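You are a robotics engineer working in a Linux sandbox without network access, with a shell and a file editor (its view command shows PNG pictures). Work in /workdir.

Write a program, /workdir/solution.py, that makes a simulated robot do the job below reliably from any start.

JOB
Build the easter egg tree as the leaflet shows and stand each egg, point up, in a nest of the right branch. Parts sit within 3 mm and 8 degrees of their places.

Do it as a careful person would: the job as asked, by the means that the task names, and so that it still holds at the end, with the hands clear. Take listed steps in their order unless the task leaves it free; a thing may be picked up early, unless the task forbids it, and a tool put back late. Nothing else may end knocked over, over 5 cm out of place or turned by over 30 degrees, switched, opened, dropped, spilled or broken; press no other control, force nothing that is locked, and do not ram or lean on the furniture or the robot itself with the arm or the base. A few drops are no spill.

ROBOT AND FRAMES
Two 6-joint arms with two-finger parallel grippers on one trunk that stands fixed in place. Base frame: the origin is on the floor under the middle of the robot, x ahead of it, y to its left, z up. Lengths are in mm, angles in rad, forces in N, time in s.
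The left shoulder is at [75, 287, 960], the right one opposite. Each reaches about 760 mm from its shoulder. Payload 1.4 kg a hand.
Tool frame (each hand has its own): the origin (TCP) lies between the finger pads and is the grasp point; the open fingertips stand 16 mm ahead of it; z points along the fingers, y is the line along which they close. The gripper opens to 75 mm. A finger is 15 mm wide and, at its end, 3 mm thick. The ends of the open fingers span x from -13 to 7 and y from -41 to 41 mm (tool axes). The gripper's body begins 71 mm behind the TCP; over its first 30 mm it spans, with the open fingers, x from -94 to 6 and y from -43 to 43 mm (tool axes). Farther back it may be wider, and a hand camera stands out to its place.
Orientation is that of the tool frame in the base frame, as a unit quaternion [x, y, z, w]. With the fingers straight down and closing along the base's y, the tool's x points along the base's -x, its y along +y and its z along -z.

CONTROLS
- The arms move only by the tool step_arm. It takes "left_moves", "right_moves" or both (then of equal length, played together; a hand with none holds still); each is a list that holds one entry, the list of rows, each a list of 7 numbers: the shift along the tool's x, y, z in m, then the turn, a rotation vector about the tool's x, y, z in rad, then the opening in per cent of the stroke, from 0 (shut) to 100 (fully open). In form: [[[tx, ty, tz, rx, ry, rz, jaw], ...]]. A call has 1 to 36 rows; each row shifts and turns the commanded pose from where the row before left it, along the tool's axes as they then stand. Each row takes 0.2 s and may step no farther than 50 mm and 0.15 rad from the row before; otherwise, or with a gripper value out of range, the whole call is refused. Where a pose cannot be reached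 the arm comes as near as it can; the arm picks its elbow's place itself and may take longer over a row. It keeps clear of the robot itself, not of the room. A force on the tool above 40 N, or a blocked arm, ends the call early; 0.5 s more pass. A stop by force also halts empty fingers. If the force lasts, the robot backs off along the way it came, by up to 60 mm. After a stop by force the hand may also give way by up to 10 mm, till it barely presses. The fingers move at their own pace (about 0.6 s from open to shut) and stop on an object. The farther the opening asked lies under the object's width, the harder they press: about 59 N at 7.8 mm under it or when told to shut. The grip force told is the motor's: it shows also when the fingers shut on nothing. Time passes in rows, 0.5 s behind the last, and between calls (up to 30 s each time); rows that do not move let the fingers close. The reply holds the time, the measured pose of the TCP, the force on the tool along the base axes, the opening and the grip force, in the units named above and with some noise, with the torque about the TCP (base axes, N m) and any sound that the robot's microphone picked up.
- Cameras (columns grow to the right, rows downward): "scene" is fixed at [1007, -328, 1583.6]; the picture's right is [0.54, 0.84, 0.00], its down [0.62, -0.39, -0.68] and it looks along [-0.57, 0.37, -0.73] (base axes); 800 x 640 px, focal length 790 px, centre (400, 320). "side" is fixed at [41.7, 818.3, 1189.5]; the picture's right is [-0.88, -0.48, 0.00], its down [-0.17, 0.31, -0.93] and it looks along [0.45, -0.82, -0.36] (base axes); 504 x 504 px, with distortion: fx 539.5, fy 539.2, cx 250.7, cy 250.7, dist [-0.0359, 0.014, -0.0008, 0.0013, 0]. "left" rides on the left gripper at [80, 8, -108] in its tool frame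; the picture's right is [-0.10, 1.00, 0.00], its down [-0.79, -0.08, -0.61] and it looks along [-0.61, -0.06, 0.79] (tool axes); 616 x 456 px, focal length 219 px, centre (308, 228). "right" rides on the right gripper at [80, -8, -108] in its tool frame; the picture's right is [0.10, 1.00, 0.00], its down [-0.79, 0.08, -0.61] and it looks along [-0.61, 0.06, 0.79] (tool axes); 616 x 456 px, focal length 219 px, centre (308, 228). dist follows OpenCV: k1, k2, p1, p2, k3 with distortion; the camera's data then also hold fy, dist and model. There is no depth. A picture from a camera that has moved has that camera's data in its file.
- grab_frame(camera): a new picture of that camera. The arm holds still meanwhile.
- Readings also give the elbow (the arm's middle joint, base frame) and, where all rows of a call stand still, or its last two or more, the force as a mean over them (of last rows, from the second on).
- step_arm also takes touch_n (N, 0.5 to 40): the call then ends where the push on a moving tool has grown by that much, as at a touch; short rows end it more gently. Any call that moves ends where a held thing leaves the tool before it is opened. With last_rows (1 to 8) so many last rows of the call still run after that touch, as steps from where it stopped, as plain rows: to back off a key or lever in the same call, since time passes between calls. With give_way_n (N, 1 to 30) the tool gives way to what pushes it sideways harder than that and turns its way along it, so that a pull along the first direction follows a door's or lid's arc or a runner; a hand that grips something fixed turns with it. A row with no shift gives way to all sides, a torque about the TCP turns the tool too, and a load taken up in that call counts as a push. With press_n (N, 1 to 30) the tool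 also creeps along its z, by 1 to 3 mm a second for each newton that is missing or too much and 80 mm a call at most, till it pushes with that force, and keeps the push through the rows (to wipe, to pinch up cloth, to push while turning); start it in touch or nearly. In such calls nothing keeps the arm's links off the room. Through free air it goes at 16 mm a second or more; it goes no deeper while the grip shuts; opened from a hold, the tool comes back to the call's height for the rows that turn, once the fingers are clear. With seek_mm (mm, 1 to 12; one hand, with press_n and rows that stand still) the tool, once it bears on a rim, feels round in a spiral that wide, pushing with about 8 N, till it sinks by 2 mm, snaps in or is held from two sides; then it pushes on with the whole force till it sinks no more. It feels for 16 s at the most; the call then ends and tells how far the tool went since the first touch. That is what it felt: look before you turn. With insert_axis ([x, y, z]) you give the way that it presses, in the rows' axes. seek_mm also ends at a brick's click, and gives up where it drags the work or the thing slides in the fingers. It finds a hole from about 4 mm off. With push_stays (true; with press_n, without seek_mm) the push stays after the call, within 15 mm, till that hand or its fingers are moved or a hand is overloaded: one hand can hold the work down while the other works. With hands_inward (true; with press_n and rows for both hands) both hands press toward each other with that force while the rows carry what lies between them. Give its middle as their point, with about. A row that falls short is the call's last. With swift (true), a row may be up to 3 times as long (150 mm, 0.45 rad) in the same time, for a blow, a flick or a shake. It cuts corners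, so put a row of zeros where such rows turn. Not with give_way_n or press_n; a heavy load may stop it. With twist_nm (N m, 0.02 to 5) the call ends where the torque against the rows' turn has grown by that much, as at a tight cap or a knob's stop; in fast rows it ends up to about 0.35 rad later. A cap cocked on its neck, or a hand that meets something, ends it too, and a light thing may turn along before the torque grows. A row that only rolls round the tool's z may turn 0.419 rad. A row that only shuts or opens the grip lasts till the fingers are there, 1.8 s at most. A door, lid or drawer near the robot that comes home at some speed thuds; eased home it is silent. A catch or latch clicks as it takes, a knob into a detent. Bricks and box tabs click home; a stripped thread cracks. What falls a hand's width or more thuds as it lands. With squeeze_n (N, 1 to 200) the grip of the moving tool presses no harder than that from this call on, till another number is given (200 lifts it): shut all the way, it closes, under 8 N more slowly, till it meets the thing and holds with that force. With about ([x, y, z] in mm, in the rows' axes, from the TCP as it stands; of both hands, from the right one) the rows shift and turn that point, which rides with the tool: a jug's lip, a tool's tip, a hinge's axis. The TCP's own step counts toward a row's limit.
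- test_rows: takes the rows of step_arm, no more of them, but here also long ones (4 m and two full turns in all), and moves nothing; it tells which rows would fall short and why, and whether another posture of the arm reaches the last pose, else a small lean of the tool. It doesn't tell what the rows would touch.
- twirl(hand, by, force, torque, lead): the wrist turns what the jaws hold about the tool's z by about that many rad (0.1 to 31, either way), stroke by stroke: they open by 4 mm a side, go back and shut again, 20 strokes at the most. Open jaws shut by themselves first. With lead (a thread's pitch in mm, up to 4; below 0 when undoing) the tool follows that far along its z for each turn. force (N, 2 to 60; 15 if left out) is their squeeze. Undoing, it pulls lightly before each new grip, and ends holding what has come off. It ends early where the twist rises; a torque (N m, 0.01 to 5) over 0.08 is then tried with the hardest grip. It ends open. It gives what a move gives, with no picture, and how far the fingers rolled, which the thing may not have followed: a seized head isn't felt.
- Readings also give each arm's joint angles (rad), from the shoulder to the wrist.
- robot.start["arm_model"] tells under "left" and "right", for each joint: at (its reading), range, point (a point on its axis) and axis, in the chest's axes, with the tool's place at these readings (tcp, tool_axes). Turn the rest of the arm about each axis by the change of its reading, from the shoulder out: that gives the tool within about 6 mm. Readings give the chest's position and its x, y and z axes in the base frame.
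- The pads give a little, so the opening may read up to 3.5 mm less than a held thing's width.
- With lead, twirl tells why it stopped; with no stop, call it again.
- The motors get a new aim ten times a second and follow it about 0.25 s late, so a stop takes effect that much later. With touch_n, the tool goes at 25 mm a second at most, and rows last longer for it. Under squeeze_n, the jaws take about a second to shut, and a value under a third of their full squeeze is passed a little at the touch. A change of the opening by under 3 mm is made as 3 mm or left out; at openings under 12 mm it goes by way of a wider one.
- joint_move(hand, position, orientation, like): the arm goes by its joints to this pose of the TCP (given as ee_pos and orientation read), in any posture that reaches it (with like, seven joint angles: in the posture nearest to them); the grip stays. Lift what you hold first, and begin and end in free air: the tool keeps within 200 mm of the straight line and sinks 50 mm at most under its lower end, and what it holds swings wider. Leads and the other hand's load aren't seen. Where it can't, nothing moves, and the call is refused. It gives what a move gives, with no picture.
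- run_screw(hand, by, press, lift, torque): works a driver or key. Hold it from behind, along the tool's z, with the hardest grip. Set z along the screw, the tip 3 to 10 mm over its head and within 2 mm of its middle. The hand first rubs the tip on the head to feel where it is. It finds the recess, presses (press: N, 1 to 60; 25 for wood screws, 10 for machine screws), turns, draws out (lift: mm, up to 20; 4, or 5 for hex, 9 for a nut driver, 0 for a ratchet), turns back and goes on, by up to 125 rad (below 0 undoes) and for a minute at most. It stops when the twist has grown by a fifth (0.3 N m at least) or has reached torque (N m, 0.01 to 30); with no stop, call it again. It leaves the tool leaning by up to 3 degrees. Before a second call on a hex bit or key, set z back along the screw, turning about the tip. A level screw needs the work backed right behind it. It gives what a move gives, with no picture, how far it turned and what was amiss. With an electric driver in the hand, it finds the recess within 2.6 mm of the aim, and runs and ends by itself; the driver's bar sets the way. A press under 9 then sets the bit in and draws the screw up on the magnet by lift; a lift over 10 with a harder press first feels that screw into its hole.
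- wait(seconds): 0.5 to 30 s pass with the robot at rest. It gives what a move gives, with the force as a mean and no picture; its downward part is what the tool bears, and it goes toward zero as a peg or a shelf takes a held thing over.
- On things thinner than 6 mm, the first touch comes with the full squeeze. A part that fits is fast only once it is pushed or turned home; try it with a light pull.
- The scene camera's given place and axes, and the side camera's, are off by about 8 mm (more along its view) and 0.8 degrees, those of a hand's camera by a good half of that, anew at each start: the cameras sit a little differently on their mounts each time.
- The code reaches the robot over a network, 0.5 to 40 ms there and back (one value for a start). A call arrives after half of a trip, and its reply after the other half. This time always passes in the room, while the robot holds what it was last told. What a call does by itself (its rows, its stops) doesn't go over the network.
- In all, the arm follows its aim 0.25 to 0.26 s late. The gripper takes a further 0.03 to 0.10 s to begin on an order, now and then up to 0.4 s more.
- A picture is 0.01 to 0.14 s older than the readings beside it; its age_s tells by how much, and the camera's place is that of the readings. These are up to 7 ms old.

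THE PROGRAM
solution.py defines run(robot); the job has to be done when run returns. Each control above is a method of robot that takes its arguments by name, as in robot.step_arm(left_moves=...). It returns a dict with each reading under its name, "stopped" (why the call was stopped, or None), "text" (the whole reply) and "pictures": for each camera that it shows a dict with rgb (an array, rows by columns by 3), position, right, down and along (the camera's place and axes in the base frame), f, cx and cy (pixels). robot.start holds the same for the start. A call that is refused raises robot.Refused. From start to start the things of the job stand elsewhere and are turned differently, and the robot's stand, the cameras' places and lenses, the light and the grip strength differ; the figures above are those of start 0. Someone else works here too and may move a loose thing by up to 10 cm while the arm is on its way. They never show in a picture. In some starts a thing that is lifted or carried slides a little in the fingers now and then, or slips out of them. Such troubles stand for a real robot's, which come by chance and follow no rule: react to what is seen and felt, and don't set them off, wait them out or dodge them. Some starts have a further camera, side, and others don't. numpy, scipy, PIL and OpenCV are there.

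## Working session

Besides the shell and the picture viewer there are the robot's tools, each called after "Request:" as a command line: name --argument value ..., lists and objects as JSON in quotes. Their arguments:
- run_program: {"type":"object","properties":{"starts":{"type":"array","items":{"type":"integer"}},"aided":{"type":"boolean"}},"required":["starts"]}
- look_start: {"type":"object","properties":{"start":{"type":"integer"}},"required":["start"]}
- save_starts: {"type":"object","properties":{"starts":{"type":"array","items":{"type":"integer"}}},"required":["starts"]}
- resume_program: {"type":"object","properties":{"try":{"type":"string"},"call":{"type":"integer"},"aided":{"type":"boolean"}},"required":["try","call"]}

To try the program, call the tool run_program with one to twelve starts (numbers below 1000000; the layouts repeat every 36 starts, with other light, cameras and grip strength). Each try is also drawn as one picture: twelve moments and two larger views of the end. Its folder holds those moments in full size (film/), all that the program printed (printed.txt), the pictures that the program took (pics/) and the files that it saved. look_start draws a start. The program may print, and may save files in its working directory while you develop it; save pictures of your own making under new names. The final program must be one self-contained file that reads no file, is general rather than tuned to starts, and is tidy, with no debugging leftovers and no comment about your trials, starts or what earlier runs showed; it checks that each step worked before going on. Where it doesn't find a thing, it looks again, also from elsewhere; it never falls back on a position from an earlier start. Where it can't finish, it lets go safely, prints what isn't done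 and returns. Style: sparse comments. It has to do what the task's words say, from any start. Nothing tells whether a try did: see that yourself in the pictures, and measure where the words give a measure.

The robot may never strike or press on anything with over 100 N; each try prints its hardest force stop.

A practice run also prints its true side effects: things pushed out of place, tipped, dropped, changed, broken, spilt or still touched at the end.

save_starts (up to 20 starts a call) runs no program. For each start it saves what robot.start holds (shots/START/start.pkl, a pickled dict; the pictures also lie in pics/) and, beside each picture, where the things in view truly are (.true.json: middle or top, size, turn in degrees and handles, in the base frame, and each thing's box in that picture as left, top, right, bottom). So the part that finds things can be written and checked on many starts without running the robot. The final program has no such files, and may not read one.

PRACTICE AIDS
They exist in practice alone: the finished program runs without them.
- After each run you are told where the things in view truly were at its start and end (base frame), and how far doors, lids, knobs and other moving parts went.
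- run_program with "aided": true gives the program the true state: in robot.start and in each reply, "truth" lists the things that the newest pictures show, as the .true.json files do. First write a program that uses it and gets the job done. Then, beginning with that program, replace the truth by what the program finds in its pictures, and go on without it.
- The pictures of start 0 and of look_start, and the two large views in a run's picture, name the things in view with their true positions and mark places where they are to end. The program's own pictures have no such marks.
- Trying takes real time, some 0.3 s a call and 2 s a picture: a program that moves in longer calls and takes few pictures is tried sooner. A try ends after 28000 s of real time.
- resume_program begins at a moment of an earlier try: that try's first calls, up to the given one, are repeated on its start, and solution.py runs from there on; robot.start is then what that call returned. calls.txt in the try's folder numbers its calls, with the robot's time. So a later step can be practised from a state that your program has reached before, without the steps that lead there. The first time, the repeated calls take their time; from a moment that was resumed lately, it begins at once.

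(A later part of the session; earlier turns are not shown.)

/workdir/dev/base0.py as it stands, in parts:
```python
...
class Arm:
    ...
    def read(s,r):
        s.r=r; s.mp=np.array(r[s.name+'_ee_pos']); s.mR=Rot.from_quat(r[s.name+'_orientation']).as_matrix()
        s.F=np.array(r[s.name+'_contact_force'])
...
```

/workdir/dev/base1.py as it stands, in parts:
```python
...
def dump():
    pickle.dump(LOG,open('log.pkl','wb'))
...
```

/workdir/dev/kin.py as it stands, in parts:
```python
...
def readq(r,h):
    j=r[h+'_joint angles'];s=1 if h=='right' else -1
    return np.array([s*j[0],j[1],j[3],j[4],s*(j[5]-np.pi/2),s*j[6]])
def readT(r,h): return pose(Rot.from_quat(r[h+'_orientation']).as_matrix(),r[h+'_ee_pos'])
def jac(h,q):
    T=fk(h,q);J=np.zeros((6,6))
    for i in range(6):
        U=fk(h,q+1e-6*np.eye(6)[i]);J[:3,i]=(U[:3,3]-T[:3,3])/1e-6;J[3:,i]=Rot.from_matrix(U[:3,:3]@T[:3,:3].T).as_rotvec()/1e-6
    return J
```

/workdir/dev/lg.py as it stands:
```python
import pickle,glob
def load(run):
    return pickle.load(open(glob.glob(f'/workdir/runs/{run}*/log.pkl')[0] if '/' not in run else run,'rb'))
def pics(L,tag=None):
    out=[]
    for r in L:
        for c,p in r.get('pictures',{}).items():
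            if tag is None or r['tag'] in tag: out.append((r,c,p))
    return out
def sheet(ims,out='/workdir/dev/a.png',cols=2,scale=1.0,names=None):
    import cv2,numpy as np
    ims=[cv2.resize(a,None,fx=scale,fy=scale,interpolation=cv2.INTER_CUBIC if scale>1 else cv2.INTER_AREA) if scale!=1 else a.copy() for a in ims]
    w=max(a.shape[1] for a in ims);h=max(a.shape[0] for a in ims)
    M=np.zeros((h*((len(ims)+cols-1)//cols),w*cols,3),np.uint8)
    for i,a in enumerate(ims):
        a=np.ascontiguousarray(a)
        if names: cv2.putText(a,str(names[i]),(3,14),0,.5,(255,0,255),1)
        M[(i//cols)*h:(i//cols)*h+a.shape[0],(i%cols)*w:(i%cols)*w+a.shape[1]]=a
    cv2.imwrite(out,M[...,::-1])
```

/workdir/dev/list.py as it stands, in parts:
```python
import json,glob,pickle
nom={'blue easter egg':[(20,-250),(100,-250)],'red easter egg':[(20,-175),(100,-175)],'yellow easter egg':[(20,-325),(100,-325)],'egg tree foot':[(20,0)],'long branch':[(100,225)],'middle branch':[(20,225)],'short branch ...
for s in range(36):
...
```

View /workdir/dev/a.png

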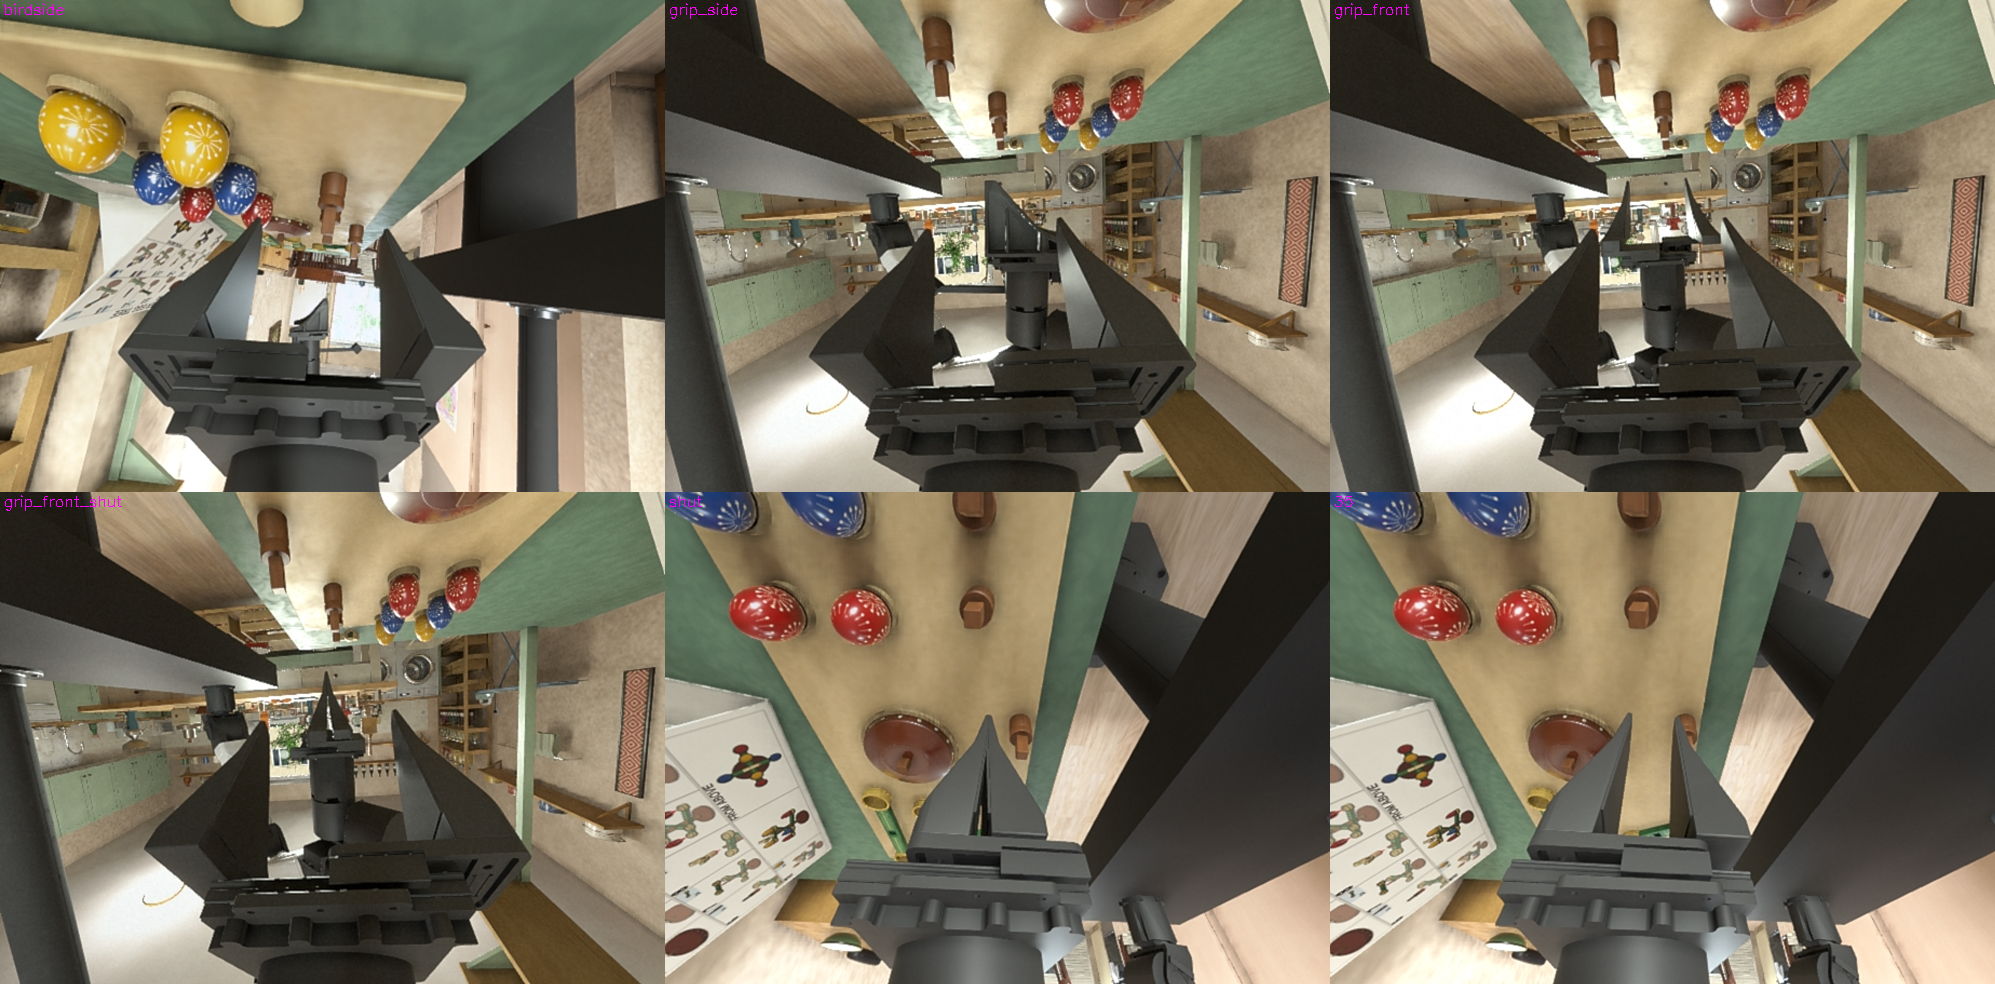

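```bash
cd /workdir/dev; python3 - <<'E'
from lg import *
import numpy as np
ims=[];names=[]
for s in (2,4,13,27):
    L=load(f'/workdir/runs/004_start{s}/log.pkl')
    for r,c,p in pics(L,['lying']):
        ims.append(p['rgb'][90:230,238:378]);names.append(s)
sheet(ims,cols=6,scale=2.4,names=names)
E
```

```text
(no output)
```

View /workdir/dev/a.png

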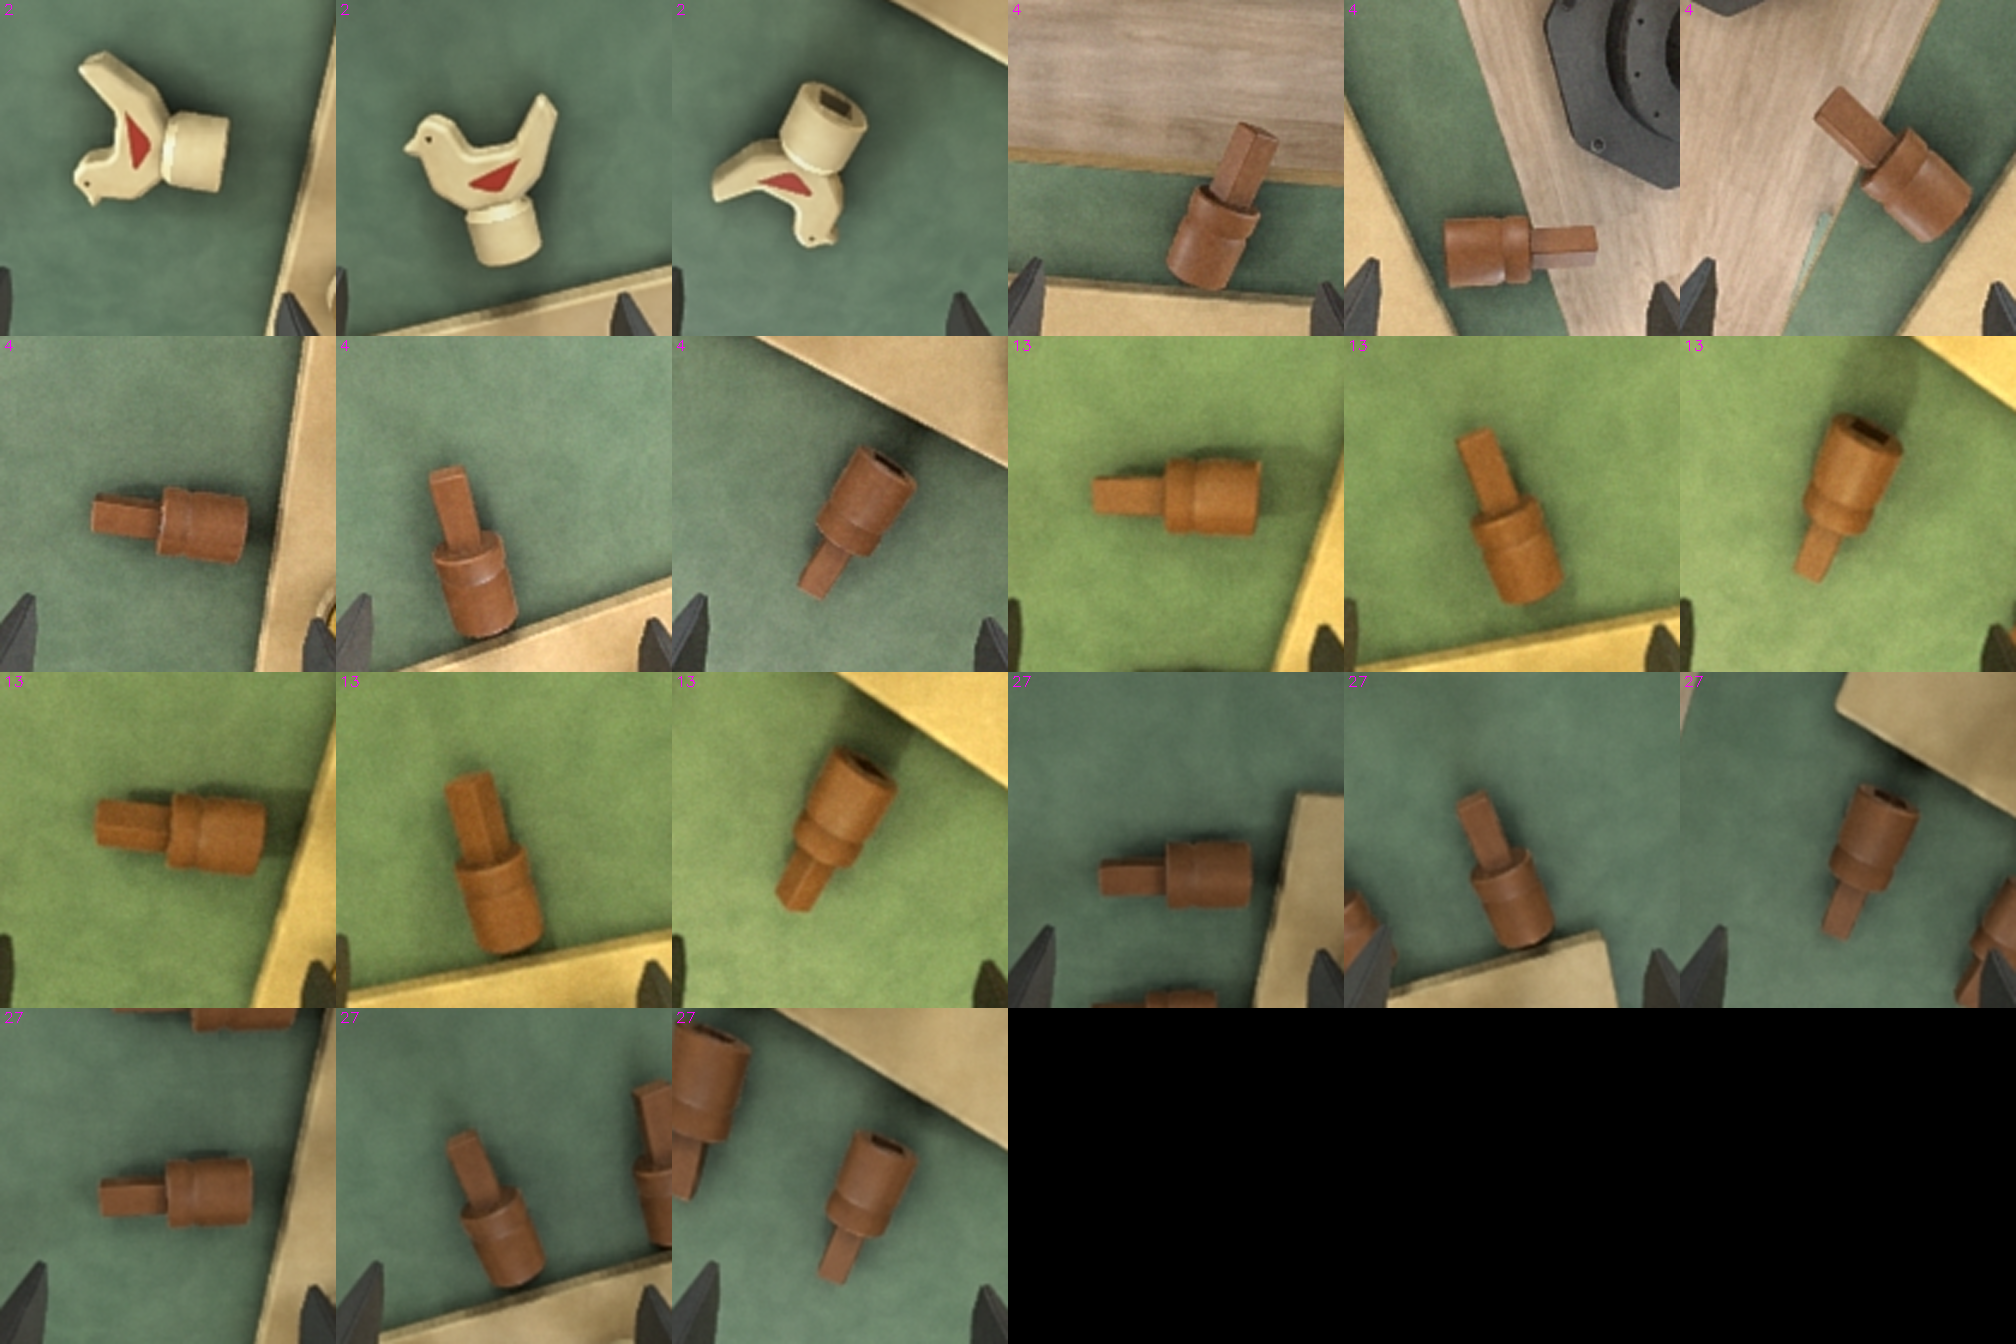

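```bash
mkdir -p /workdir/src; cd /workdir/src; cat > a_geom.py <<'E'
import cv2
import numpy as np
from scipy import ndimage
from scipy.spatial import ConvexHull
from scipy.spatial.transform import Rotation

DEG = np.pi / 180
UP = np.array([0.0, 0.0, 1.0])


# ---------------------------------------------------------------- poses

def turn(axis, angle):
    c, s = np.cos(angle), np.sin(angle)
    i, j = (axis + 1) % 3, (axis + 2) % 3
    R = np.eye(3)
    R[i, i] = R[j, j] = c
    R[j, i], R[i, j] = s, -s
    return R


def pose(p=(0, 0, 0), R=np.eye(3)):
    T = np.eye(4)
    T[:3, :3], T[:3, 3] = R, p
    return T


def upright(p, yaw=0.0):
    return pose(p, turn(2, yaw))


def inv(T):
    return pose(-T[:3, :3].T @ T[:3, 3], T[:3, :3].T)


def apply(T, points):
    return np.asarray(points) @ T[:3, :3].T + T[:3, 3]


def rotvec(R):
    return Rotation.from_matrix(R).as_rotvec()


def nudged(T, d):
    """T shifted by d[:3] and turned about its own origin by d[3:], both in base axes."""
    return pose(T[:3, 3] + d[:3], Rotation.from_rotvec(d[3:]).as_matrix() @ T[:3, :3])


def between(A, B):
    return np.r_[B[:3, 3] - A[:3, 3], rotvec(B[:3, :3] @ A[:3, :3].T)]


def shifted(T, d):
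    return pose(T[:3, 3] + d, T[:3, :3])


def lean(T):
    return np.arccos(np.clip(T[2, 2], -1, 1))


def heading(T):
    return np.arctan2(T[1, 0] - T[0, 1], T[0, 0] + T[1, 1])


def wrap(angle, period=2 * np.pi):
    return (angle + period / 2) % period - period / 2


def unit(v):
    return v / np.maximum(np.linalg.norm(v, axis=-1, keepdims=True), 1e-9)


def skew(v):
    return np.array([[0, -v[2], v[1]], [v[2], 0, -v[0]], [-v[1], v[0], 0]])
E
cat > b_shapes.py <<'E'
# ---------------------------------------------------------------- shapes (mm)

class Solid:
    """A convex piece of one stuff. Edges below `floor` are not looked for in pictures."""

    def __init__(self, points, stuff, floor=-np.inf, marks=()):
        points = np.asarray(points, float)
        hull = ConvexHull(points)
        self.planes, face = np.unique(hull.equations.round(4), axis=0, return_inverse=True)
        ends, faces = [], []
        for i, (corners, others) in enumerate(zip(hull.simplices, hull.neighbors)):
            for k, j in enumerate(others):
                if i < j and face[i] != face[j]:
                    ends.append(np.delete(corners, k))
                    faces.append((face[i], face[j]))
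        self.ends, self.faces = points[np.array(ends)], np.array(faces)
        normals = self.planes[self.faces, :3]
        self.sharp = (normals[:, 0] * normals[:, 1]).sum(1) < 0.7
        self.points, self.stuff, self.floor = points[hull.vertices], stuff, floor
        self.marks = np.array([pair for loop in marks for pair in zip(loop, np.roll(loop, 1, 0))]).reshape(-1, 2, 3)
        self.centre = (points.min(0) + points.max(0)) / 2
        self.radius = np.linalg.norm(points - self.centre, axis=1).max()


def box(x, y, z):
    return [(a, b, c) for a in x for b in y for c in z]


def circle(r, z, x=0.0, n=28):
    a = np.arange(n) * 2 * np.pi / n
    return np.c_[x + r * np.cos(a), r * np.sin(a), np.full(n, float(z))]


def lathe(profile, x=0.0, n=28):
    return np.concatenate([circle(r, z, x, n) for r, z in profile])


def square(half, z):
    return np.array([(half, half, z), (-half, half, z), (-half, -half, z), (half, -half, z)])


def peg(z0, z1):
    return Solid(box((-PEG, PEG), (-PEG, PEG), (z0, z1)), 'trunk')


def branch_shape(reach):
    bar = Solid(box((21 - reach, reach - 21), (-BAR, BAR), (0, BAR_TOP)), 'branch', marks=[square(7, BAR_TOP)])
    nests = [Solid(lathe([(23, 0), (23, NEST_TOP)], x), 'nest', marks=[circle(19.5, NEST_TOP, x)])
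             for x in (-reach, reach)]
    return [bar] + nests


def egg_shape(stuff):
    a = np.linspace(0.15, np.pi - 0.15, 13)
    return [Solid(lathe(zip(20.9 * np.sin(a) * (1 + 0.12 * np.cos(a)), 27.5 - 27.5 * np.cos(a)), n=20), stuff, 12)]


PEG, BAR, BAR_TOP, NEST_TOP = 6.0, 12.0, 12.0, 17.0
FOOT_TOP, TRUNK_TOP = 26.0, 34.0
REACH = {'long branch': 110.0, 'middle branch': 85.0, 'short branch': 57.0}
SHAPES = {
    'board': [Solid(box((-150, 150), (-370, 370), (-12, 0)), 'board')],
    'foot': [Solid(lathe([(60, 0), (60, 12), (28, FOOT_TOP)], n=48), 'foot', 9), peg(FOOT_TOP, 42)],
    'trunk piece': [Solid(lathe([(13.5, 0), (13.5, TRUNK_TOP)]), 'trunk'), peg(TRUNK_TOP, 62)],
    **{name: branch_shape(reach) for name, reach in REACH.items()},
    **{stuff + ' egg': egg_shape(stuff) for stuff in ('red', 'blue', 'yellow')},
}


class Thing:
    def __init__(self, kind, T, solids=None):
        self.kind, self.T = kind, T
        self.solids = SHAPES[kind] if solids is None else solids


def cast(things, eye, rays):
    """Where rays from the eye first meet the things: depth, thing, stuff and surface normal."""
    n = len(rays)
    depth, owner, normal = np.full(n, np.inf), np.full(n, -1), np.zeros((n, 3))
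    stuff = np.full(n, 'table', object)
    for index, thing in enumerate(things):
        R = thing.T[:3, :3]
        origin, local = (eye - thing.T[:3, 3]) @ R, rays @ R
        for solid in thing.solids:
            to = solid.centre - origin
            near = np.flatnonzero(to @ to - np.maximum(local @ to, 0) ** 2 < solid.radius ** 2)
            if not len(near):
                continue
            slope = local[near] @ solid.planes[:, :3].T
            t = -(solid.planes[:, :3] @ origin + solid.planes[:, 3]) / np.where(slope == 0, 1e-12, slope)
            enter = np.where(slope < 0, t, -np.inf)
            first = enter.max(1)
            hit = (first < np.where(slope < 0, np.inf, t).min(1)) & (first > 0) & (first < depth[near])
            k = near[hit]
            depth[k], owner[k], stuff[k] = first[hit], index, solid.stuff
            normal[k] = solid.planes[enter[hit].argmax(1), :3] @ R.T
    return depth, owner, stuff, normal
E
cat > ../dev/v0.py <<'E'
exec(open('/workdir/src/a_geom.py').read());exec(open('/workdir/src/b_shapes.py').read())
import pickle,json
from lg import *
np.set_printoptions(precision=2,suppress=True,linewidth=200)
class View:
    def __init__(s,p):
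        s.rgb=p['rgb'];s.f=p['f'];s.c=np.array([p['cx'],p['cy']])-0.5
        R=Rotation.from_matrix(np.c_[p['right'],p['down'],p['along']]).as_matrix()
        s.T=pose(p['position'],R);s.T0=s.T.copy()
        s.img=cv2.GaussianBlur(s.rgb.astype(np.float32),(0,0),0.6)
    def project(s,X):
        c=apply(inv(s.T),X);return c[...,:2]/np.maximum(c[...,2:],1e-3)*s.f+s.c
    def rays(s,u):
        return unit(np.c_[(u-s.c)/s.f,np.ones(len(u))])@s.T[:3,:3].T
def edges(view,things,who,gap=3.0):
    eye=view.T[:3,3];X=[];D=[];own=[]
    for i,t in enumerate(things):
        if t not in who: continue
        o=apply(inv(t.T),eye)
        for s in t.solids:
            front=(s.planes[:,:3]@o+s.planes[:,3]>0)[s.faces]
            e=np.concatenate([s.ends[(front[:,0]!=front[:,1])|(front.all(1)&s.sharp)],s.marks])
            if not len(e): continue
            step=gap*max(np.linalg.norm(o-s.centre),100)/view.f
            cum=np.r_[0,np.cumsum(np.linalg.norm(e[:,1]-e[:,0],axis=1))]
            at=np.arange(step/2,cum[-1],step);k=np.searchsorted(cum,at)-1
            d=unit(e[k,1]-e[k,0]);x=e[k,0]+d*(at-cum[k])[:,None];ok=x[:,2]>s.floor
            X.append(apply(t.T,x[ok]));D.append(d[ok]@t.T[:3,:3].T);own.append(np.full(ok.sum(),i))
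    X,D,own=map(np.concatenate,(X,D,own))
    u=view.project(X);h,w=view.rgb.shape[:2]
    ok=(apply(inv(view.T),X)[:,2]>20)&(u>4).all(1)&(u<[w-5,h-5]).all(1)
    X,D,own,u=X[ok],D[ok],own[ok],u[ok]
    t=unit(view.project(X+0.1*D)-u);n=np.c_[-t[:,1],t[:,0]]
    dist=np.linalg.norm(X-eye,axis=1)
    d,o,st,nr=cast(things,eye,view.rays(np.r_[u,u-1.2*n,u+1.2*n]));m=len(u)
    d,o,st,nr=d.reshape(3,m),o.reshape(3,m),st.reshape(3,m),nr.reshape(3,m,3)
    ok=(d[0]>dist-1.0)&((o[1]==own)|(o[2]==own))&~((o[1:]!=own)&(d[1:]<dist-8)).any(0)
    return dict(X=X[ok],own=own[ok],u=u[ok],n=n[ok],A=st[1,ok],B=st[2,ok])
def profiles(img,u,n,s):
    t=np.c_[-n[:,1],n[:,0]];out=0
    for k in (-1,0,1):
        P=((u+k*t)[:,None]+n[:,None]*s[None,:,None]).astype(np.float32)
        out=out+cv2.remap(img,P[...,0],P[...,1],cv2.INTER_LINEAR,borderMode=cv2.BORDER_REPLICATE)
    return out/3
def measure(view,E,W,board_only=False):
    s=np.arange(-W-3,W+3.01,0.5);c=profiles(view.img,E['u'],E['n'],s)
    g=np.zeros(c.shape[:2]);g[:,1:-1]=np.linalg.norm(c[:,2:]-c[:,:-2],axis=2)
    sc=g.copy()
    rg=np.log((c[...,0]+5)/(c[...,1]+5))
    for A,B,sg in (('board','table',1),('table','board',-1)):
        k=(E['A']==A)&(E['B']==B)
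        a=np.roll(rg,5,1)*sg;b=np.roll(rg,-5,1)*sg
        sc[k]*=((a*sg>0.02)&(b*sg<-0.04) if sg>0 else (a*sg<-0.04)&(b*sg>0.02))[k]
    sc*=np.exp(-0.5*(s/W)**2)*(abs(s)<=W)
    sc[:,1:-1]*=(g[:,1:-1]>=g[:,2:])&(g[:,1:-1]>=g[:,:-2])
    j=np.clip(sc.argmax(1),1,len(s)-2);i=np.arange(len(j))
    a,b,cc=g[i,j-1],g[i,j],g[i,j+1]
    off=s[j]+0.25*(a-cc)/np.minimum(a-2*b+cc,-1e-6)
    E['goal']=E['u']+E['n']*off[:,None];E['w']=np.clip(sc[i,j]/15,0,1)*(sc[i,j]>4)
    E['w'][E['A']==E['B']]*=0.5 if W<3 else 0
    return E
def fitcam(view,things,who,Ws,sig=(8,4)):
    for W in Ws:
        E=measure(view,edges(view,things,who),W)
        for it in range(5):
            r=((E['goal']-view.project(E['X']))*E['n']).sum(1)
            g=grad(view,E);J=-np.c_[g,np.cross(E['X']-view.T[:3,3],g)]
            w=E['w']/(1+(r/(W/4*(1,1,.7,.5,.5)[it]+.2))**2)
            P=np.diag(np.r_[[1/sig[0]**2]*3,[1/(sig[1]*DEG)**2]*3])
            view.T=nudged(view.T,np.linalg.solve(J.T@(J*w[:,None])+P,J.T@(w*r)+P@between(view.T,view.T0)))
    E['r']=r;return E
def grad(view,E):
    c=apply(inv(view.T),E['X']);n=E['n']
    return (np.c_[n,-(n*c[:,:2]).sum(1)/c[:,2]]*view.f/c[:,2:])@view.T[:3,:3].T
def truth_things(tr):
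    out=[]
    for o in tr:
        k=o['name'].replace(' easter','').replace('pale work ','').replace('egg tree ','').replace('wooden ','')
        if k not in SHAPES or o['tilt']>5: continue
        c=o['centre'];out.append(Thing(k,upright([c[0],c[1],752],0 if k=='board' else o['yaw']*DEG)))
    return out
CAM={h:pose([80,8*s,-108],Rotation.from_matrix(np.array([[-.1*s,1,0],[-.79,-.08*s,-.61],[-.61,-.06*s,.79]]).T).as_matrix()) for h,s in (('left',1),('right',-1))}
def rough_grip(w=75):
    return [Solid([(x,s*(w/2+y),z) for x,y,z in box((-15,10),(-4,8),(20,))+box((-95,10),(-4,30),(-71,))],'grip') for s in (-1,1)]+[Solid(box((-95,10),(-65,65),(-68,-160)),'grip')]
def overlay(view,E,scale=3,crop=None):
    a=cv2.resize(view.rgb,None,fx=scale,fy=scale,interpolation=cv2.INTER_CUBIC)
    u=view.project(E['X'])
    for p,w in zip(u,E.get('w',np.ones(len(u)))):
        cv2.circle(a,tuple(np.round(((p+.5)*scale-.5)*8).astype(int)),8 if scale>2 else 5,(255,0,255) if w>0 else (0,255,255),-1,cv2.LINE_AA,3)
    if crop: a=a[int(crop[1]*scale):int(crop[3]*scale),int(crop[0]*scale):int(crop[2]*scale)]
    return a
E
cat > ../dev/t2.py <<'E'
from v0 import *
import kin,time
out=[];ims=[]
for s in (2,4,13,27):
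    L=load(f'/workdir/runs/004_start{s}/log.pkl');th=truth_things(L[0]['truth'])
    board=[t for t in th if t.kind=='board']
    for h in ('left','right'):
      prev=np.eye(4)
      for r,c,p in pics(L):
        if c!=h or r['tag'].startswith('grip'): continue
        v=View(p);T=kin.readT(r,h);mount=inv(T)@v.T
        v.T=v.T0@prev
        best=None
        for st in ([v.T] if r['tag']!='start' else [nudged(v.T,np.r_[0,0,0,a,b,0]) for a in (-.05,0,.05) for b in (-.05,0,.05)]):
            v.T=st
            for Ws,who in (((25,),board),((15,),board),((8,),board),((5,3,2),th)):
                g=Thing('grip',v.T@inv(mount),rough_grip(r[h+'_grip_width']))
                E=fitcam(v,th+[g],who,Ws)
            q=((abs(E['r'])<.7)*E['w']).sum()/len(E['r'])
            if best is None or q>best[0]: best=(q,v.T,E)
        q,v.T,E=best
        if r['tag']=='start' or q>.5: prev=inv(v.T0)@v.T
        d=between(T,v.T@inv(mount))
        qq=kin.readq(r,h);dq=np.linalg.solve(kin.jac(h,qq),d)
        print(s,h,r['tag'].ljust(8),'%.2f'%q,'tool err',d[:3].round(1),(d[3:]/DEG).round(1),'dq',(dq/DEG).round(1),'q',qq.round(1))
        out.append((s,h,r['tag'],v.T,q,mount,T,qq,p,r[h+'_grip_width'],L[0]['truth']))
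        if s==2 and r['tag'] in('foot','l1','r2'): ims.append(overlay(v,E,2,(60,0,560,330)))
pickle.dump(out,open('cams.pkl','wb'))
sheet(ims,cols=2)
E
cd ../dev; time python3 t2.py
```

```text
2 left start    0.48 tool err [-1.3  5.3 -4.4] [-0.4  1.1 -2.3] dq [ 0.8 -0.3  1.6 -0.8  1.   3.1] q [-0.8  0.3  1.5  1.3 -0.  -0.8]
2 left survey   0.60 tool err [-0.8  1.4 -4. ] [-1.2  0.7 -2.5] dq [ 0.9  0.5  0.4 -0.4  1.8  3.2] q [-0.1  0.1  2.   1.  -0.  -0.2]
2 left l1       0.59 tool err [ 2.5  0.3 -3.8] [-1.5  1.1 -2.1] dq [ 0.7  1.2 -1.   0.6  1.6  2.8] q [-0.1  0.4  1.8  0.9 -0.   0.9]
2 left l2       0.61 tool err [-4.2 -0.9 -1.8] [-1.5  0.  -2.5] dq [ 0.4 -0.2  1.  -0.7  1.5  2.9] q [ 0.1  0.4  1.8  0.9 -0.  -1. ]
2 left l3       0.14 tool err [  0.9 -21.5   2.1] [ 2.1 -2.5 -8.3] dq [-4.  -0.3  1.  -3.3  0.   5.1] q [-0.3  0.2  2.4  0.  -0.1 -0.2]
2 left foot     0.38 tool err [ 0.8 -2.1 -3.7] [ 0.8 -0.  -2. ] dq [-0.3  1.  -0.6  0.1  0.2  1.8] q [-0.5  0.3  2.   0.3  0.1  0.2]
2 left foot0    0.53 tool err [ 0.7  5.  -5.6] [ 1.   0.9 -2.3] dq [ 0.8  0.6  0.2 -0.4  1.1  3. ] q [-0.6  0.4  1.9  0.4 -0.3 -0.5]
2 left foot90   0.55 tool err [ 2.8 -0.8 -3. ] [-0.3  0.4 -2.5] dq [ 0.4  1.2 -1.3  1.   1.   2.8] q [-0.5  0.5  1.6  0.8  0.3  1. ]
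2 right start    0.69 tool err [-4.2 11.3  2.3] [ 2.6 -3.7 -2.3] dq [ 1.  -4.3  4.3 -4.2 -1.4  3.4] q [ 0.3  0.2  1.6  1.3 -0.   0.3]
2 right survey   0.62 tool err [-4.9 13.   4.2] [ 2.9 -3.4 -1.9] dq [ 1.5 -4.2  3.5 -3.3 -1.3  3.6] q [0.3 0.1 1.9 1.  0.  0.3]
2 right r1       0.69 tool err [-8.9  5.2  0.2] [ 2.8 -4.  -2.6] dq [ 0.3 -5.4  6.1 -5.3 -1.5  2.9] q [ 0.3  0.3  1.9  1.   0.  -0.7]
2 right r2       0.65 tool err [3.7 8.9 4.3] [ 2.1 -3.8 -2. ] dq [ 0.4 -3.2  2.8 -3.6 -1.8  2.4] q [0.1 0.3 1.9 1.  0.  0.9]
2 right r3       0.67 tool err [-4.7 14.5  3.3] [ 3.2 -2.7 -2.5] dq [ 1.4 -3.3  3.9 -4.5 -1.2  3.9] q [0.6 0.5 1.6 1.  0.  0.6]
2 right foot     0.58 tool err [-11.1  12.    8.1] [ 4.3 -1.5 -1.4] dq [ 1.6 -3.3  4.5 -4.8 -0.2  3.6] q [0.8 0.5 1.7 0.4 0.1 0.2]
2 right foot0    0.45 tool err [-4.   7.2  4. ] [ 5.1 -1.4 -0.3] dq [ 0.1 -3.7  6.3 -6.8 -2.   1.5] q [0.8 0.7 1.4 0.7 0.4 0.7]
2 right foot90   0.50 tool err [-13.    5.2   5.4] [ 3.6 -1.8 -1.9] dq [ 1.1 -6.9 11.6 -9.3 -0.5  3.3] q [ 0.8  0.8  1.1  1.  -0.2 -0.8]
2 right lying    0.63 tool err [-2.4  3.3  1.1] [ 0.9 -4.7 -2.4] dq [-0.7 -4.6  5.7 -5.5 -1.8  1.7] q [-0.2  0.4  1.8  0.9 -0.  -0.2]
2 right lying    0.68 tool err [-4.  -2.2  4.9] [ 0.  -3.8 -1.7] dq [-0.8 -4.2  4.3 -3.9 -0.5  0.9] q [-0.1  0.4  2.   0.8 -0.  -1.3]
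2 right lying    0.34 tool err [-1.7  1.4  4.8] [ 0.3  1.1 -2.3] dq [-0.  -0.1 -0.9  2.2  0.1  2.2] q [-0.3  0.4  1.9  0.9 -0.   0.9]
2 right birdside 0.57 tool err [-5.8 -7.1  0.8] [ 0.7 -3.7 -2.3] dq [-2.7 -3.7  5.1 -4.2 -1.5 -0.9] q [-0.2  0.3  2.1  0.9 -0.7 -1.9]
2 right birdback 0.39 tool err [1.2 8.1 7.3] [ 3.2 -3.9 -0.4] dq [ 0.4 -3.2  2.9 -3.9 -1.4  2.2] q [ 0.2 -0.1  2.7 -0.1  0.1  0.1]
2 right shut     0.60 tool err [-11.8   6.6   1.9] [ 3.7 -2.4 -2.6] dq [ 1.3 -4.6  5.5 -5.1 -1.2  3.8] q [ 0.8  0.4  1.6  1.1  0.  -0.8]
2 right 35       0.58 tool err [-11.7   6.9   2.1] [ 3.7 -2.3 -2.6] dq [ 1.2 -4.5  5.3 -4.9 -1.2  3.8] q [ 0.8  0.4  1.6  1.1  0.  -0.8]
2 right id       0.51 tool err [-6.6  9.3  5.7] [ 4.5 -1.4 -1.1] dq [ 0.6 -3.5  5.1 -5.2 -1.5  2.5] q [0.8 0.6 1.4 0.7 0.2 0.4]
2 right id       0.51 tool err [-7.3  9.9  5.3] [ 4.3 -1.3 -0.8] dq [ 0.7 -3.4  5.  -5.1 -1.5  2.3] q [0.7 0.6 1.4 0.7 0.2 0.4]
4 left start    0.38 tool err [-10.   -1.4   3.2] [-0.8 -2.6 -0. ] dq [-1.9 -3.7  3.6 -2.4 -1.2 -1.9] q [-0.8  0.3  1.5  1.3  0.  -0.8]
4 left survey   0.59 tool err [-2.9 -1.   7.3] [-0.2 -1.9  0.9] dq [-0.2 -2.7  2.  -1.3 -0.2 -1. ] q [-0.1  0.4  1.5  1.1 -0.  -0.1]
4 left l1       0.59 tool err [-0.4  1.   7.7] [ 0.  -1.4  0.9] dq [ 0.1 -2.   1.6 -1.1 -0.2 -0.8] q [-0.1  0.8  1.2  1.1 -0.   0.9]
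4 left l2       0.62 tool err [-0.8 -1.6  7.2] [ 0.4 -2.   0.5] dq [-0.3 -3.   3.5 -2.5 -0.3 -0.8] q [ 0.   0.8  1.2  1.1 -0.  -1. ]
4 left l3       0.14 tool err [  3.5 -14.8  11.5] [ 0.5 -4.9 -5.6] dq [-1.9 -2.8  3.6 -5.9  0.8  3.9] q [-0.2  0.5  1.9  0.1 -0.1 -0.2]
4 left foot     0.44 tool err [-4.4  6.1  8.1] [-0.6 -1.5  0.9] dq [ 0.4 -3.2  4.1 -2.5 -0.2 -0.4] q [-0.4  0.7  1.5  0.5  0.1  0.3]
4 left foot0    0.43 tool err [-1.7 -1.9  2.3] [-0.7 -2.7  0.7] dq [-0.6 -2.4  4.5 -4.6 -1.2 -0.9] q [-0.5  0.7  1.4  0.6 -0.2 -0.4]
4 left foot90   0.36 tool err [-18.7   9.6   6.3] [-0.1 -5.5  0.6] dq [ -0.6 -16.6  29.8 -18.5  -2.3  -0.9] q [-0.4  1.   0.8  1.2  0.3  1.1]
4 right start    0.49 tool err [-2.  -5.2 -0.5] [ 0.1  4.1 -2.8] dq [-1.7  2.8 -2.8  3.9 -1.4  1.1] q [0.3 0.3 1.5 1.3 0.  0.3]
4 right survey   0.63 tool err [-2.5 -2.5 -1.2] [ 1.   4.7 -2.4] dq [-1.3  3.6 -4.7  5.5 -1.8  1.4] q [0.2 0.4 1.5 1.1 0.  0.2]
4 right r1       0.77 tool err [-0.4 -4.4 -0.4] [-0.2  4.4 -3. ] dq [-1.1  4.4 -6.6  6.5 -0.8  1.9] q [ 0.2  0.6  1.4  1.1  0.  -0.8]
4 right r2       0.77 tool err [-0.5 -1.5  1.6] [ 1.5  4.4 -2.5] dq [-1.1  3.8 -5.8  6.3 -1.8  1.4] q [0.1 0.6 1.4 1.1 0.  0.9]
4 right r3       0.66 tool err [ 1.5 -9.7  0. ] [-0.8  4.5 -2.8] dq [-1.8  5.2 -8.7  8.  -1.2  1.1] q [0.5 0.9 0.9 1.3 0.  0.5]
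4 right foot     0.51 tool err [  2.1 -15.  -12.2] [-1.2  5.5 -1.7] dq [-2.2  4.  -5.9  7.1 -2.3  0.6] q [0.6 0.9 1.2 0.6 0.  0.1]
4 right foot0    0.27 tool err [ -3.1   1.7 -11.1] [0.3 4.  0.9] dq [-0.6  5.7 -9.7  6.8 -3.2 -0.2] q [0.7 1.1 0.6 1.  0.3 0.6]
4 right lying    0.57 tool err [  1.  -11.1  -0.7] [-1.9  4.3 -2.9] dq [-2.2  2.9 -3.5  5.2 -1.1  0.7] q [0.6 0.6 1.7 0.9 0.  0.6]
4 right lying    0.32 tool err [  2.7  -2.8 -11.4] [-3.2  2.5 -3. ] dq [-0.6  4.9 -4.1  3.2  0.6  2.4] q [ 0.8  0.6  1.7  0.9  0.  -0.5]
4 right lying    0.50 tool err [ 0.3 -9.5 -3. ] [-1.4  4.4 -2.7] dq [-2.   2.7 -2.9  4.7 -1.3  0.7] q [0.6 0.4 1.9 0.9 0.  1.8]
4 right lying    0.69 tool err [-1.4 -0.6  0.9] [ 2.2  3.7 -3. ] dq [-1.   5.1 -9.   7.9 -1.7  2.1] q [-0.1  0.9  1.   1.2  0.  -0.1]
4 right lying    0.65 tool err [-1.5 -1.8 -1.9] [ 1.   4.8 -3. ] dq [-0.7  5.5 -9.   8.4 -0.9  2.3] q [-0.   0.8  1.2  1.1  0.  -1.2]
4 right lying    0.74 tool err [ 0.6  3.2 -0.1] [ 2.8  3.1 -2.4] dq [-0.5  3.8 -6.1  5.9 -2.1  2. ] q [-0.2  0.8  1.2  1.1  0.   1. ]
4 right birdside 0.43 tool err [2.2 2.  2.6] [ 1.8  5.2 -2.4] dq [-0.1  3.5 -5.7  5.8 -1.3  2.7] q [-0.2  0.7  1.6  1.  -0.7 -1.8]
4 right birdback 0.60 tool err [ -0.9  -4.7 -12. ] [ 2.2  5.1 -1.1] dq [-2.   3.4 -3.9  5.3 -2.8  1. ] q [ 0.1  0.2  2.3 -0.1  0.1  0.1]
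13 left start    0.53 tool err [-0.6  5.4 -5.5] [ 3.3 -2.6  0.5] dq [-1.3 -0.5  1.5 -0.3 -4.1 -1.8] q [-0.8  0.4  1.4  1.4 -0.  -0.8]
13 left survey   0.21 tool err [ -8.8 -72.3  51.8] [9.  0.3 1.7] dq [-18.3   3.6 -16.2  16.4 -11.4 -18.5] q [-0.3  0.1  1.9  1.  -0.  -0.3]
13 left l1       0.61 tool err [0.1 6.6 0.4] [ 2.7 -0.3  0.4] dq [-0.2  0.2  0.1  0.2 -2.7 -0.6] q [-0.3  0.5  1.7  0.9 -0.   0.8]
13 left l2       0.60 tool err [-5.  -2.6 -4.7] [3.8 0.4 0.2] dq [-2.2 -0.1  0.8  0.1 -3.7 -2.5] q [-0.1  0.5  1.8  0.9 -0.  -1.1]
13 left l3       0.52 tool err [-0.9  6.  -7. ] [ 2.4 -0.8  2.1] dq [-0.7  1.   0.9 -1.3 -3.6 -1.1] q [-0.4  0.2  2.3  0.1 -0.2 -0.4]
13 left foot     0.54 tool err [ 1.7  8.5 -7.9] [ 2.3 -1.2  2.1] dq [-0.2  0.3  1.5 -1.5 -3.4 -0.7] q [-0.6  0.4  1.9  0.3  0.   0.1]
13 left foot0    0.28 tool err [-2.3 -0.1 -0.1] [ 1.5 -0.6 -0.5] dq [-0.8  0.   0.1  0.3 -1.5  0.4] q [-0.7  0.5  1.7  0.5 -0.3 -0.6]
13 left foot90   0.58 tool err [ 4.4  7.3 -5.1] [ 2.9 -0.7  1.1] dq [-0.   1.1 -0.9  0.8 -2.9 -0.5] q [-0.6  0.6  1.4  0.9  0.3  0.9]
13 right start    0.62 tool err [ 5.3  3.1 -8.1] [-0.7 -2.4  2.9] dq [ 1.4 -0.7  2.2 -3.7  1.1 -1.5] q [ 0.2  0.1  1.6  1.4 -0.   0.2]
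13 right survey   0.60 tool err [ 6.   4.1 -6.5] [-1.2 -2.1  2.8] dq [ 1.7 -0.1  1.5 -3.4  1.2 -1.4] q [0.1 0.1 2.  1.  0.  0.1]
13 right r1       0.68 tool err [ 2.7  6.3 -7.1] [-0.8 -2.4  2.7] dq [ 1.9 -1.   2.8 -4.1  1.2 -0.7] q [ 0.1  0.2  2.   1.   0.  -0.9]
13 right r2       0.87 tool err [ 3.6 -1.7 -8.4] [-1.  -2.   3.3] dq [ 0.5 -0.1  1.8 -3.8  0.9 -2.7] q [-0.1  0.2  2.   1.   0.   0.8]
13 right r3       0.68 tool err [ 6.3  5.1 -8.2] [-0.3 -2.4  2.8] dq [ 1.2  0.5  0.9 -3.4  1.3 -1.6] q [ 0.4  0.4  1.7  1.  -0.   0.5]
13 right foot     0.51 tool err [ 6.6 10.7 -0.3] [-1.  -2.7  1.9] dq [ 1.4  1.4 -1.3 -1.6  1.9 -1.7] q [0.7 0.4 1.8 0.4 0.1 0.2]
13 right foot0    0.43 tool err [2.7 2.3 4.7] [-1.4 -1.4  1.4] dq [ 0.6  0.1 -1.   0.3  1.5 -1.6] q [0.8 0.6 1.6 0.5 0.3 0.7]
13 right foot90   0.50 tool err [-0.9 11.6 -3.5] [-0.3 -3.3  2.5] dq [ 2.  -0.5  1.8 -3.5  2.1 -1. ] q [ 0.7  0.7  1.3  0.9 -0.3 -0.9]
13 right lying    0.64 tool err [ 4.  -0.1 -8.7] [-1.4 -1.9  2.8] dq [ 0.8 -0.6  2.7 -4.4  0.7 -1.9] q [-0.3  0.4  1.8  0.9 -0.  -0.3]
13 right lying    0.73 tool err [ 2.7  2.9 -4.9] [-2.  -1.3  3.1] dq [ 1.5 -0.8  2.7 -3.5  1.7 -1.5] q [-0.3  0.3  2.   0.8 -0.  -1.5]
13 right lying    0.66 tool err [ 3.5 -4.2 -8. ] [-1.1 -1.2  3.3] dq [ 0.1  0.7  0.8 -3.   0.4 -3.1] q [-0.5  0.4  1.9  0.9 -0.   0.7]
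13 right lying    0.46 tool err [ 4.2 -3.2 -0.9] [-1.1 -0.3  2.8] dq [ 0.3  0.6 -0.9 -0.2  0.9 -2.5] q [-0.2  0.8  1.2  1.1 -0.  -0.2]
13 right lying    0.63 tool err [ 1.6  2.7 -6.8] [-1.1 -1.7  2.6] dq [ 0.8 -1.4  4.  -4.4  0.8 -1.8] q [-0.2  0.7  1.4  1.  -0.  -1.4]
13 right lying    0.73 tool err [ 3.2 -1.9 -7.6] [-1.5 -1.5  3.2] dq [ 0.4 -0.3  1.9 -3.6  0.8 -2.8] q [-0.3  0.7  1.3  1.1 -0.   0.9]
13 right birdback 0.49 tool err [ 3.2  0.3 -1.1] [-2.3 -2.7  2.2] dq [ 1.  -0.2  2.2 -4.7  1.  -2.2] q [-0.  -0.2  2.7 -0.1 -0.  -0. ]
27 left start    0.66 tool err [-1.4 -4.7  7.7] [-1.8 -3.4  2.4] dq [-0.2 -3.7  2.4 -2.5  0.7 -2.6] q [-0.3  0.3  1.6  1.3  0.  -0.3]
27 left survey   0.58 tool err [-1.6  1.4  9.8] [-0.3 -4.1  2.2] dq [ 1.4 -4.4  1.4 -1.   1.1 -0.9] q [ 0.2 -0.1  2.1  1.   0.   0.2]
27 left l1       0.59 tool err [-2.1  0.5  8.5] [-0.4 -4.4  2.7] dq [ 0.9 -4.7  3.4 -3.   1.1 -1.7] q [0.2 0.3 2.  0.8 0.  1.2]
27 left l2       0.60 tool err [0.8 4.8 9.6] [ 0.1 -4.   2.1] dq [ 1.6 -3.9  2.6 -2.5  1.4 -0.5] q [ 0.4  0.3  2.   0.8  0.  -0.7]
27 left l3       0.29 tool err [-0.1  3.8 14.7] [-1.4 -3.1  2.7] dq [ 1.5 -4.6  1.4  0.2  0.7 -2. ] q [ 0.1 -0.   2.6 -0.   0.   0.1]
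27 left foot     0.47 tool err [-5.2  2.  14.8] [-2.3 -2.9  1.8] dq [ 0.8 -5.5  3.3 -1.5  0.9 -1.7] q [-0.2  0.1  2.3  0.2  0.2  0.4]
27 left foot0    0.43 tool err [ 0.5 -4.6  8.2] [-2.4 -3.4  3. ] dq [-0.8 -2.9  2.4 -2.7 -1.3 -3.8] q [-0.4  0.1  2.3  0.2 -0.2 -0.4]
27 left foot90   0.31 tool err [-35.3  19.6   5.4] [ -2.1 -10.7   1.9] dq [  0.4 -17.6  22.1 -15.7  -1.7  -1.4] q [-0.3  0.3  2.   0.8  0.3  1.2]
27 right start    0.70 tool err [ -0.6 -11.    8.5] [-0.9  3.6  0.4] dq [-1.9  1.9 -3.9  5.5 -1.2 -2.4] q [ 0.6  0.3  1.4  1.3 -0.   0.6]
27 right survey   0.61 tool err [ -2.6 -13.4   5.9] [-1.3  3.8  0.3] dq [-2.5  1.  -2.3  4.9 -1.6 -2.6] q [0.6 0.1 1.9 1.  0.1 0.6]
27 right r1       0.76 tool err [  3.9 -13.1   9. ] [-1.7  3.8  0.1] dq [-2.8  2.  -4.1  6.1 -0.9 -2.8] q [ 0.6  0.3  1.9  1.   0.  -0.4]
27 right r2       0.80 tool err [-2.9 -6.4  8.4] [-0.4  3.6  0.5] dq [-1.5  1.3 -3.2  5.3 -1.2 -2.1] q [0.4 0.2 2.  0.9 0.  1.3]
27 right r3       0.68 tool err [  3.5 -16.    7.3] [-2.   3.2  0.2] dq [-2.2  1.1 -2.9  5.4 -1.1 -2.4] q [0.8 0.6 1.4 1.1 0.  0.8]
27 right foot     0.53 tool err [  3.9 -22.3  -3.5] [-3.2  3.4  1.1] dq [-2.4  0.1 -0.6  4.5 -2.5 -2.7] q [1.  0.7 1.4 0.6 0.2 0.4]
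27 right foot0    0.30 tool err [ 0.5  0.1 -3.3] [-2.8  2.7  1.5] dq [ -0.4   5.8 -11.    8.3  -1.4  -1.7] q [1.  1.  0.8 1.  0.4 1. ]
27 right foot90   0.49 tool err [  8.  -20.1   3.3] [-2.8  2.9  1. ] dq [ -2.2   7.2 -15.7  13.   -1.6  -2.9] q [ 1.   1.2  0.4  1.2 -0.2 -0.6]
27 right lying    0.49 tool err [-5.3 -3.8  7.2] [0.7 2.7 0. ] dq [-1.4  0.3 -1.7  3.9 -1.1 -1.5] q [ 0.2  0.1  2.3  0.8 -0.   0.2]
27 right lying    0.50 tool err [-3.1 -2.4  0.2] [-1.5  2.  -1.3] dq [-0.   1.7 -1.3  1.9  0.6  1.3] q [ 0.4  0.   2.4  0.8 -0.  -0.8]
27 right lying    0.73 tool err [-2.3  1.7  6.5] [1.8 3.2 0.6] dq [-0.9  2.  -2.9  4.1 -1.8 -1.6] q [ 0.  -0.1  2.4  0.8 -0.   1.2]
27 right lying    0.68 tool err [-1.2 -6.2  9.5] [1.2 3.4 0. ] dq [-2.   1.5 -3.8  5.5 -1.6 -2. ] q [ 0.1  0.3  2.   0.8 -0.   0.1]
27 right lying    0.32 tool err [-4.6  1.1 -5.2] [-0.8  4.1 -0.2] dq [ 0.2  3.5 -2.6  3.2 -0.3  0.5] q [ 0.3  0.2  2.1  0.8 -0.  -0.9]
27 right lying    0.68 tool err [-2.2  0.9  8.2] [2.6 3.5 0.6] dq [-1.3  1.9 -3.8  5.4 -2.6 -1.9] q [ 0.   0.2  2.1  0.8 -0.   1.2]
27 right birdside 0.53 tool err [ 3.8 -9.   1.9] [0.5 3.8 0.6] dq [-3.   4.1 -5.1  7.8 -1.3 -4.7] q [ 0.1  0.1  2.5  0.5 -0.8 -1.4]
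27 right birdback 0.61 tool err [ -2.3 -15.4  -7.4] [-1.6  3.2  1.6] dq [-3.7  0.4  0.5  1.  -3.4 -4.5] q [ 0.7 -0.1  2.7  0.1  0.4  0.5]
real	0m10.130s
user	0m9.245s
sys	0m0.650s
```

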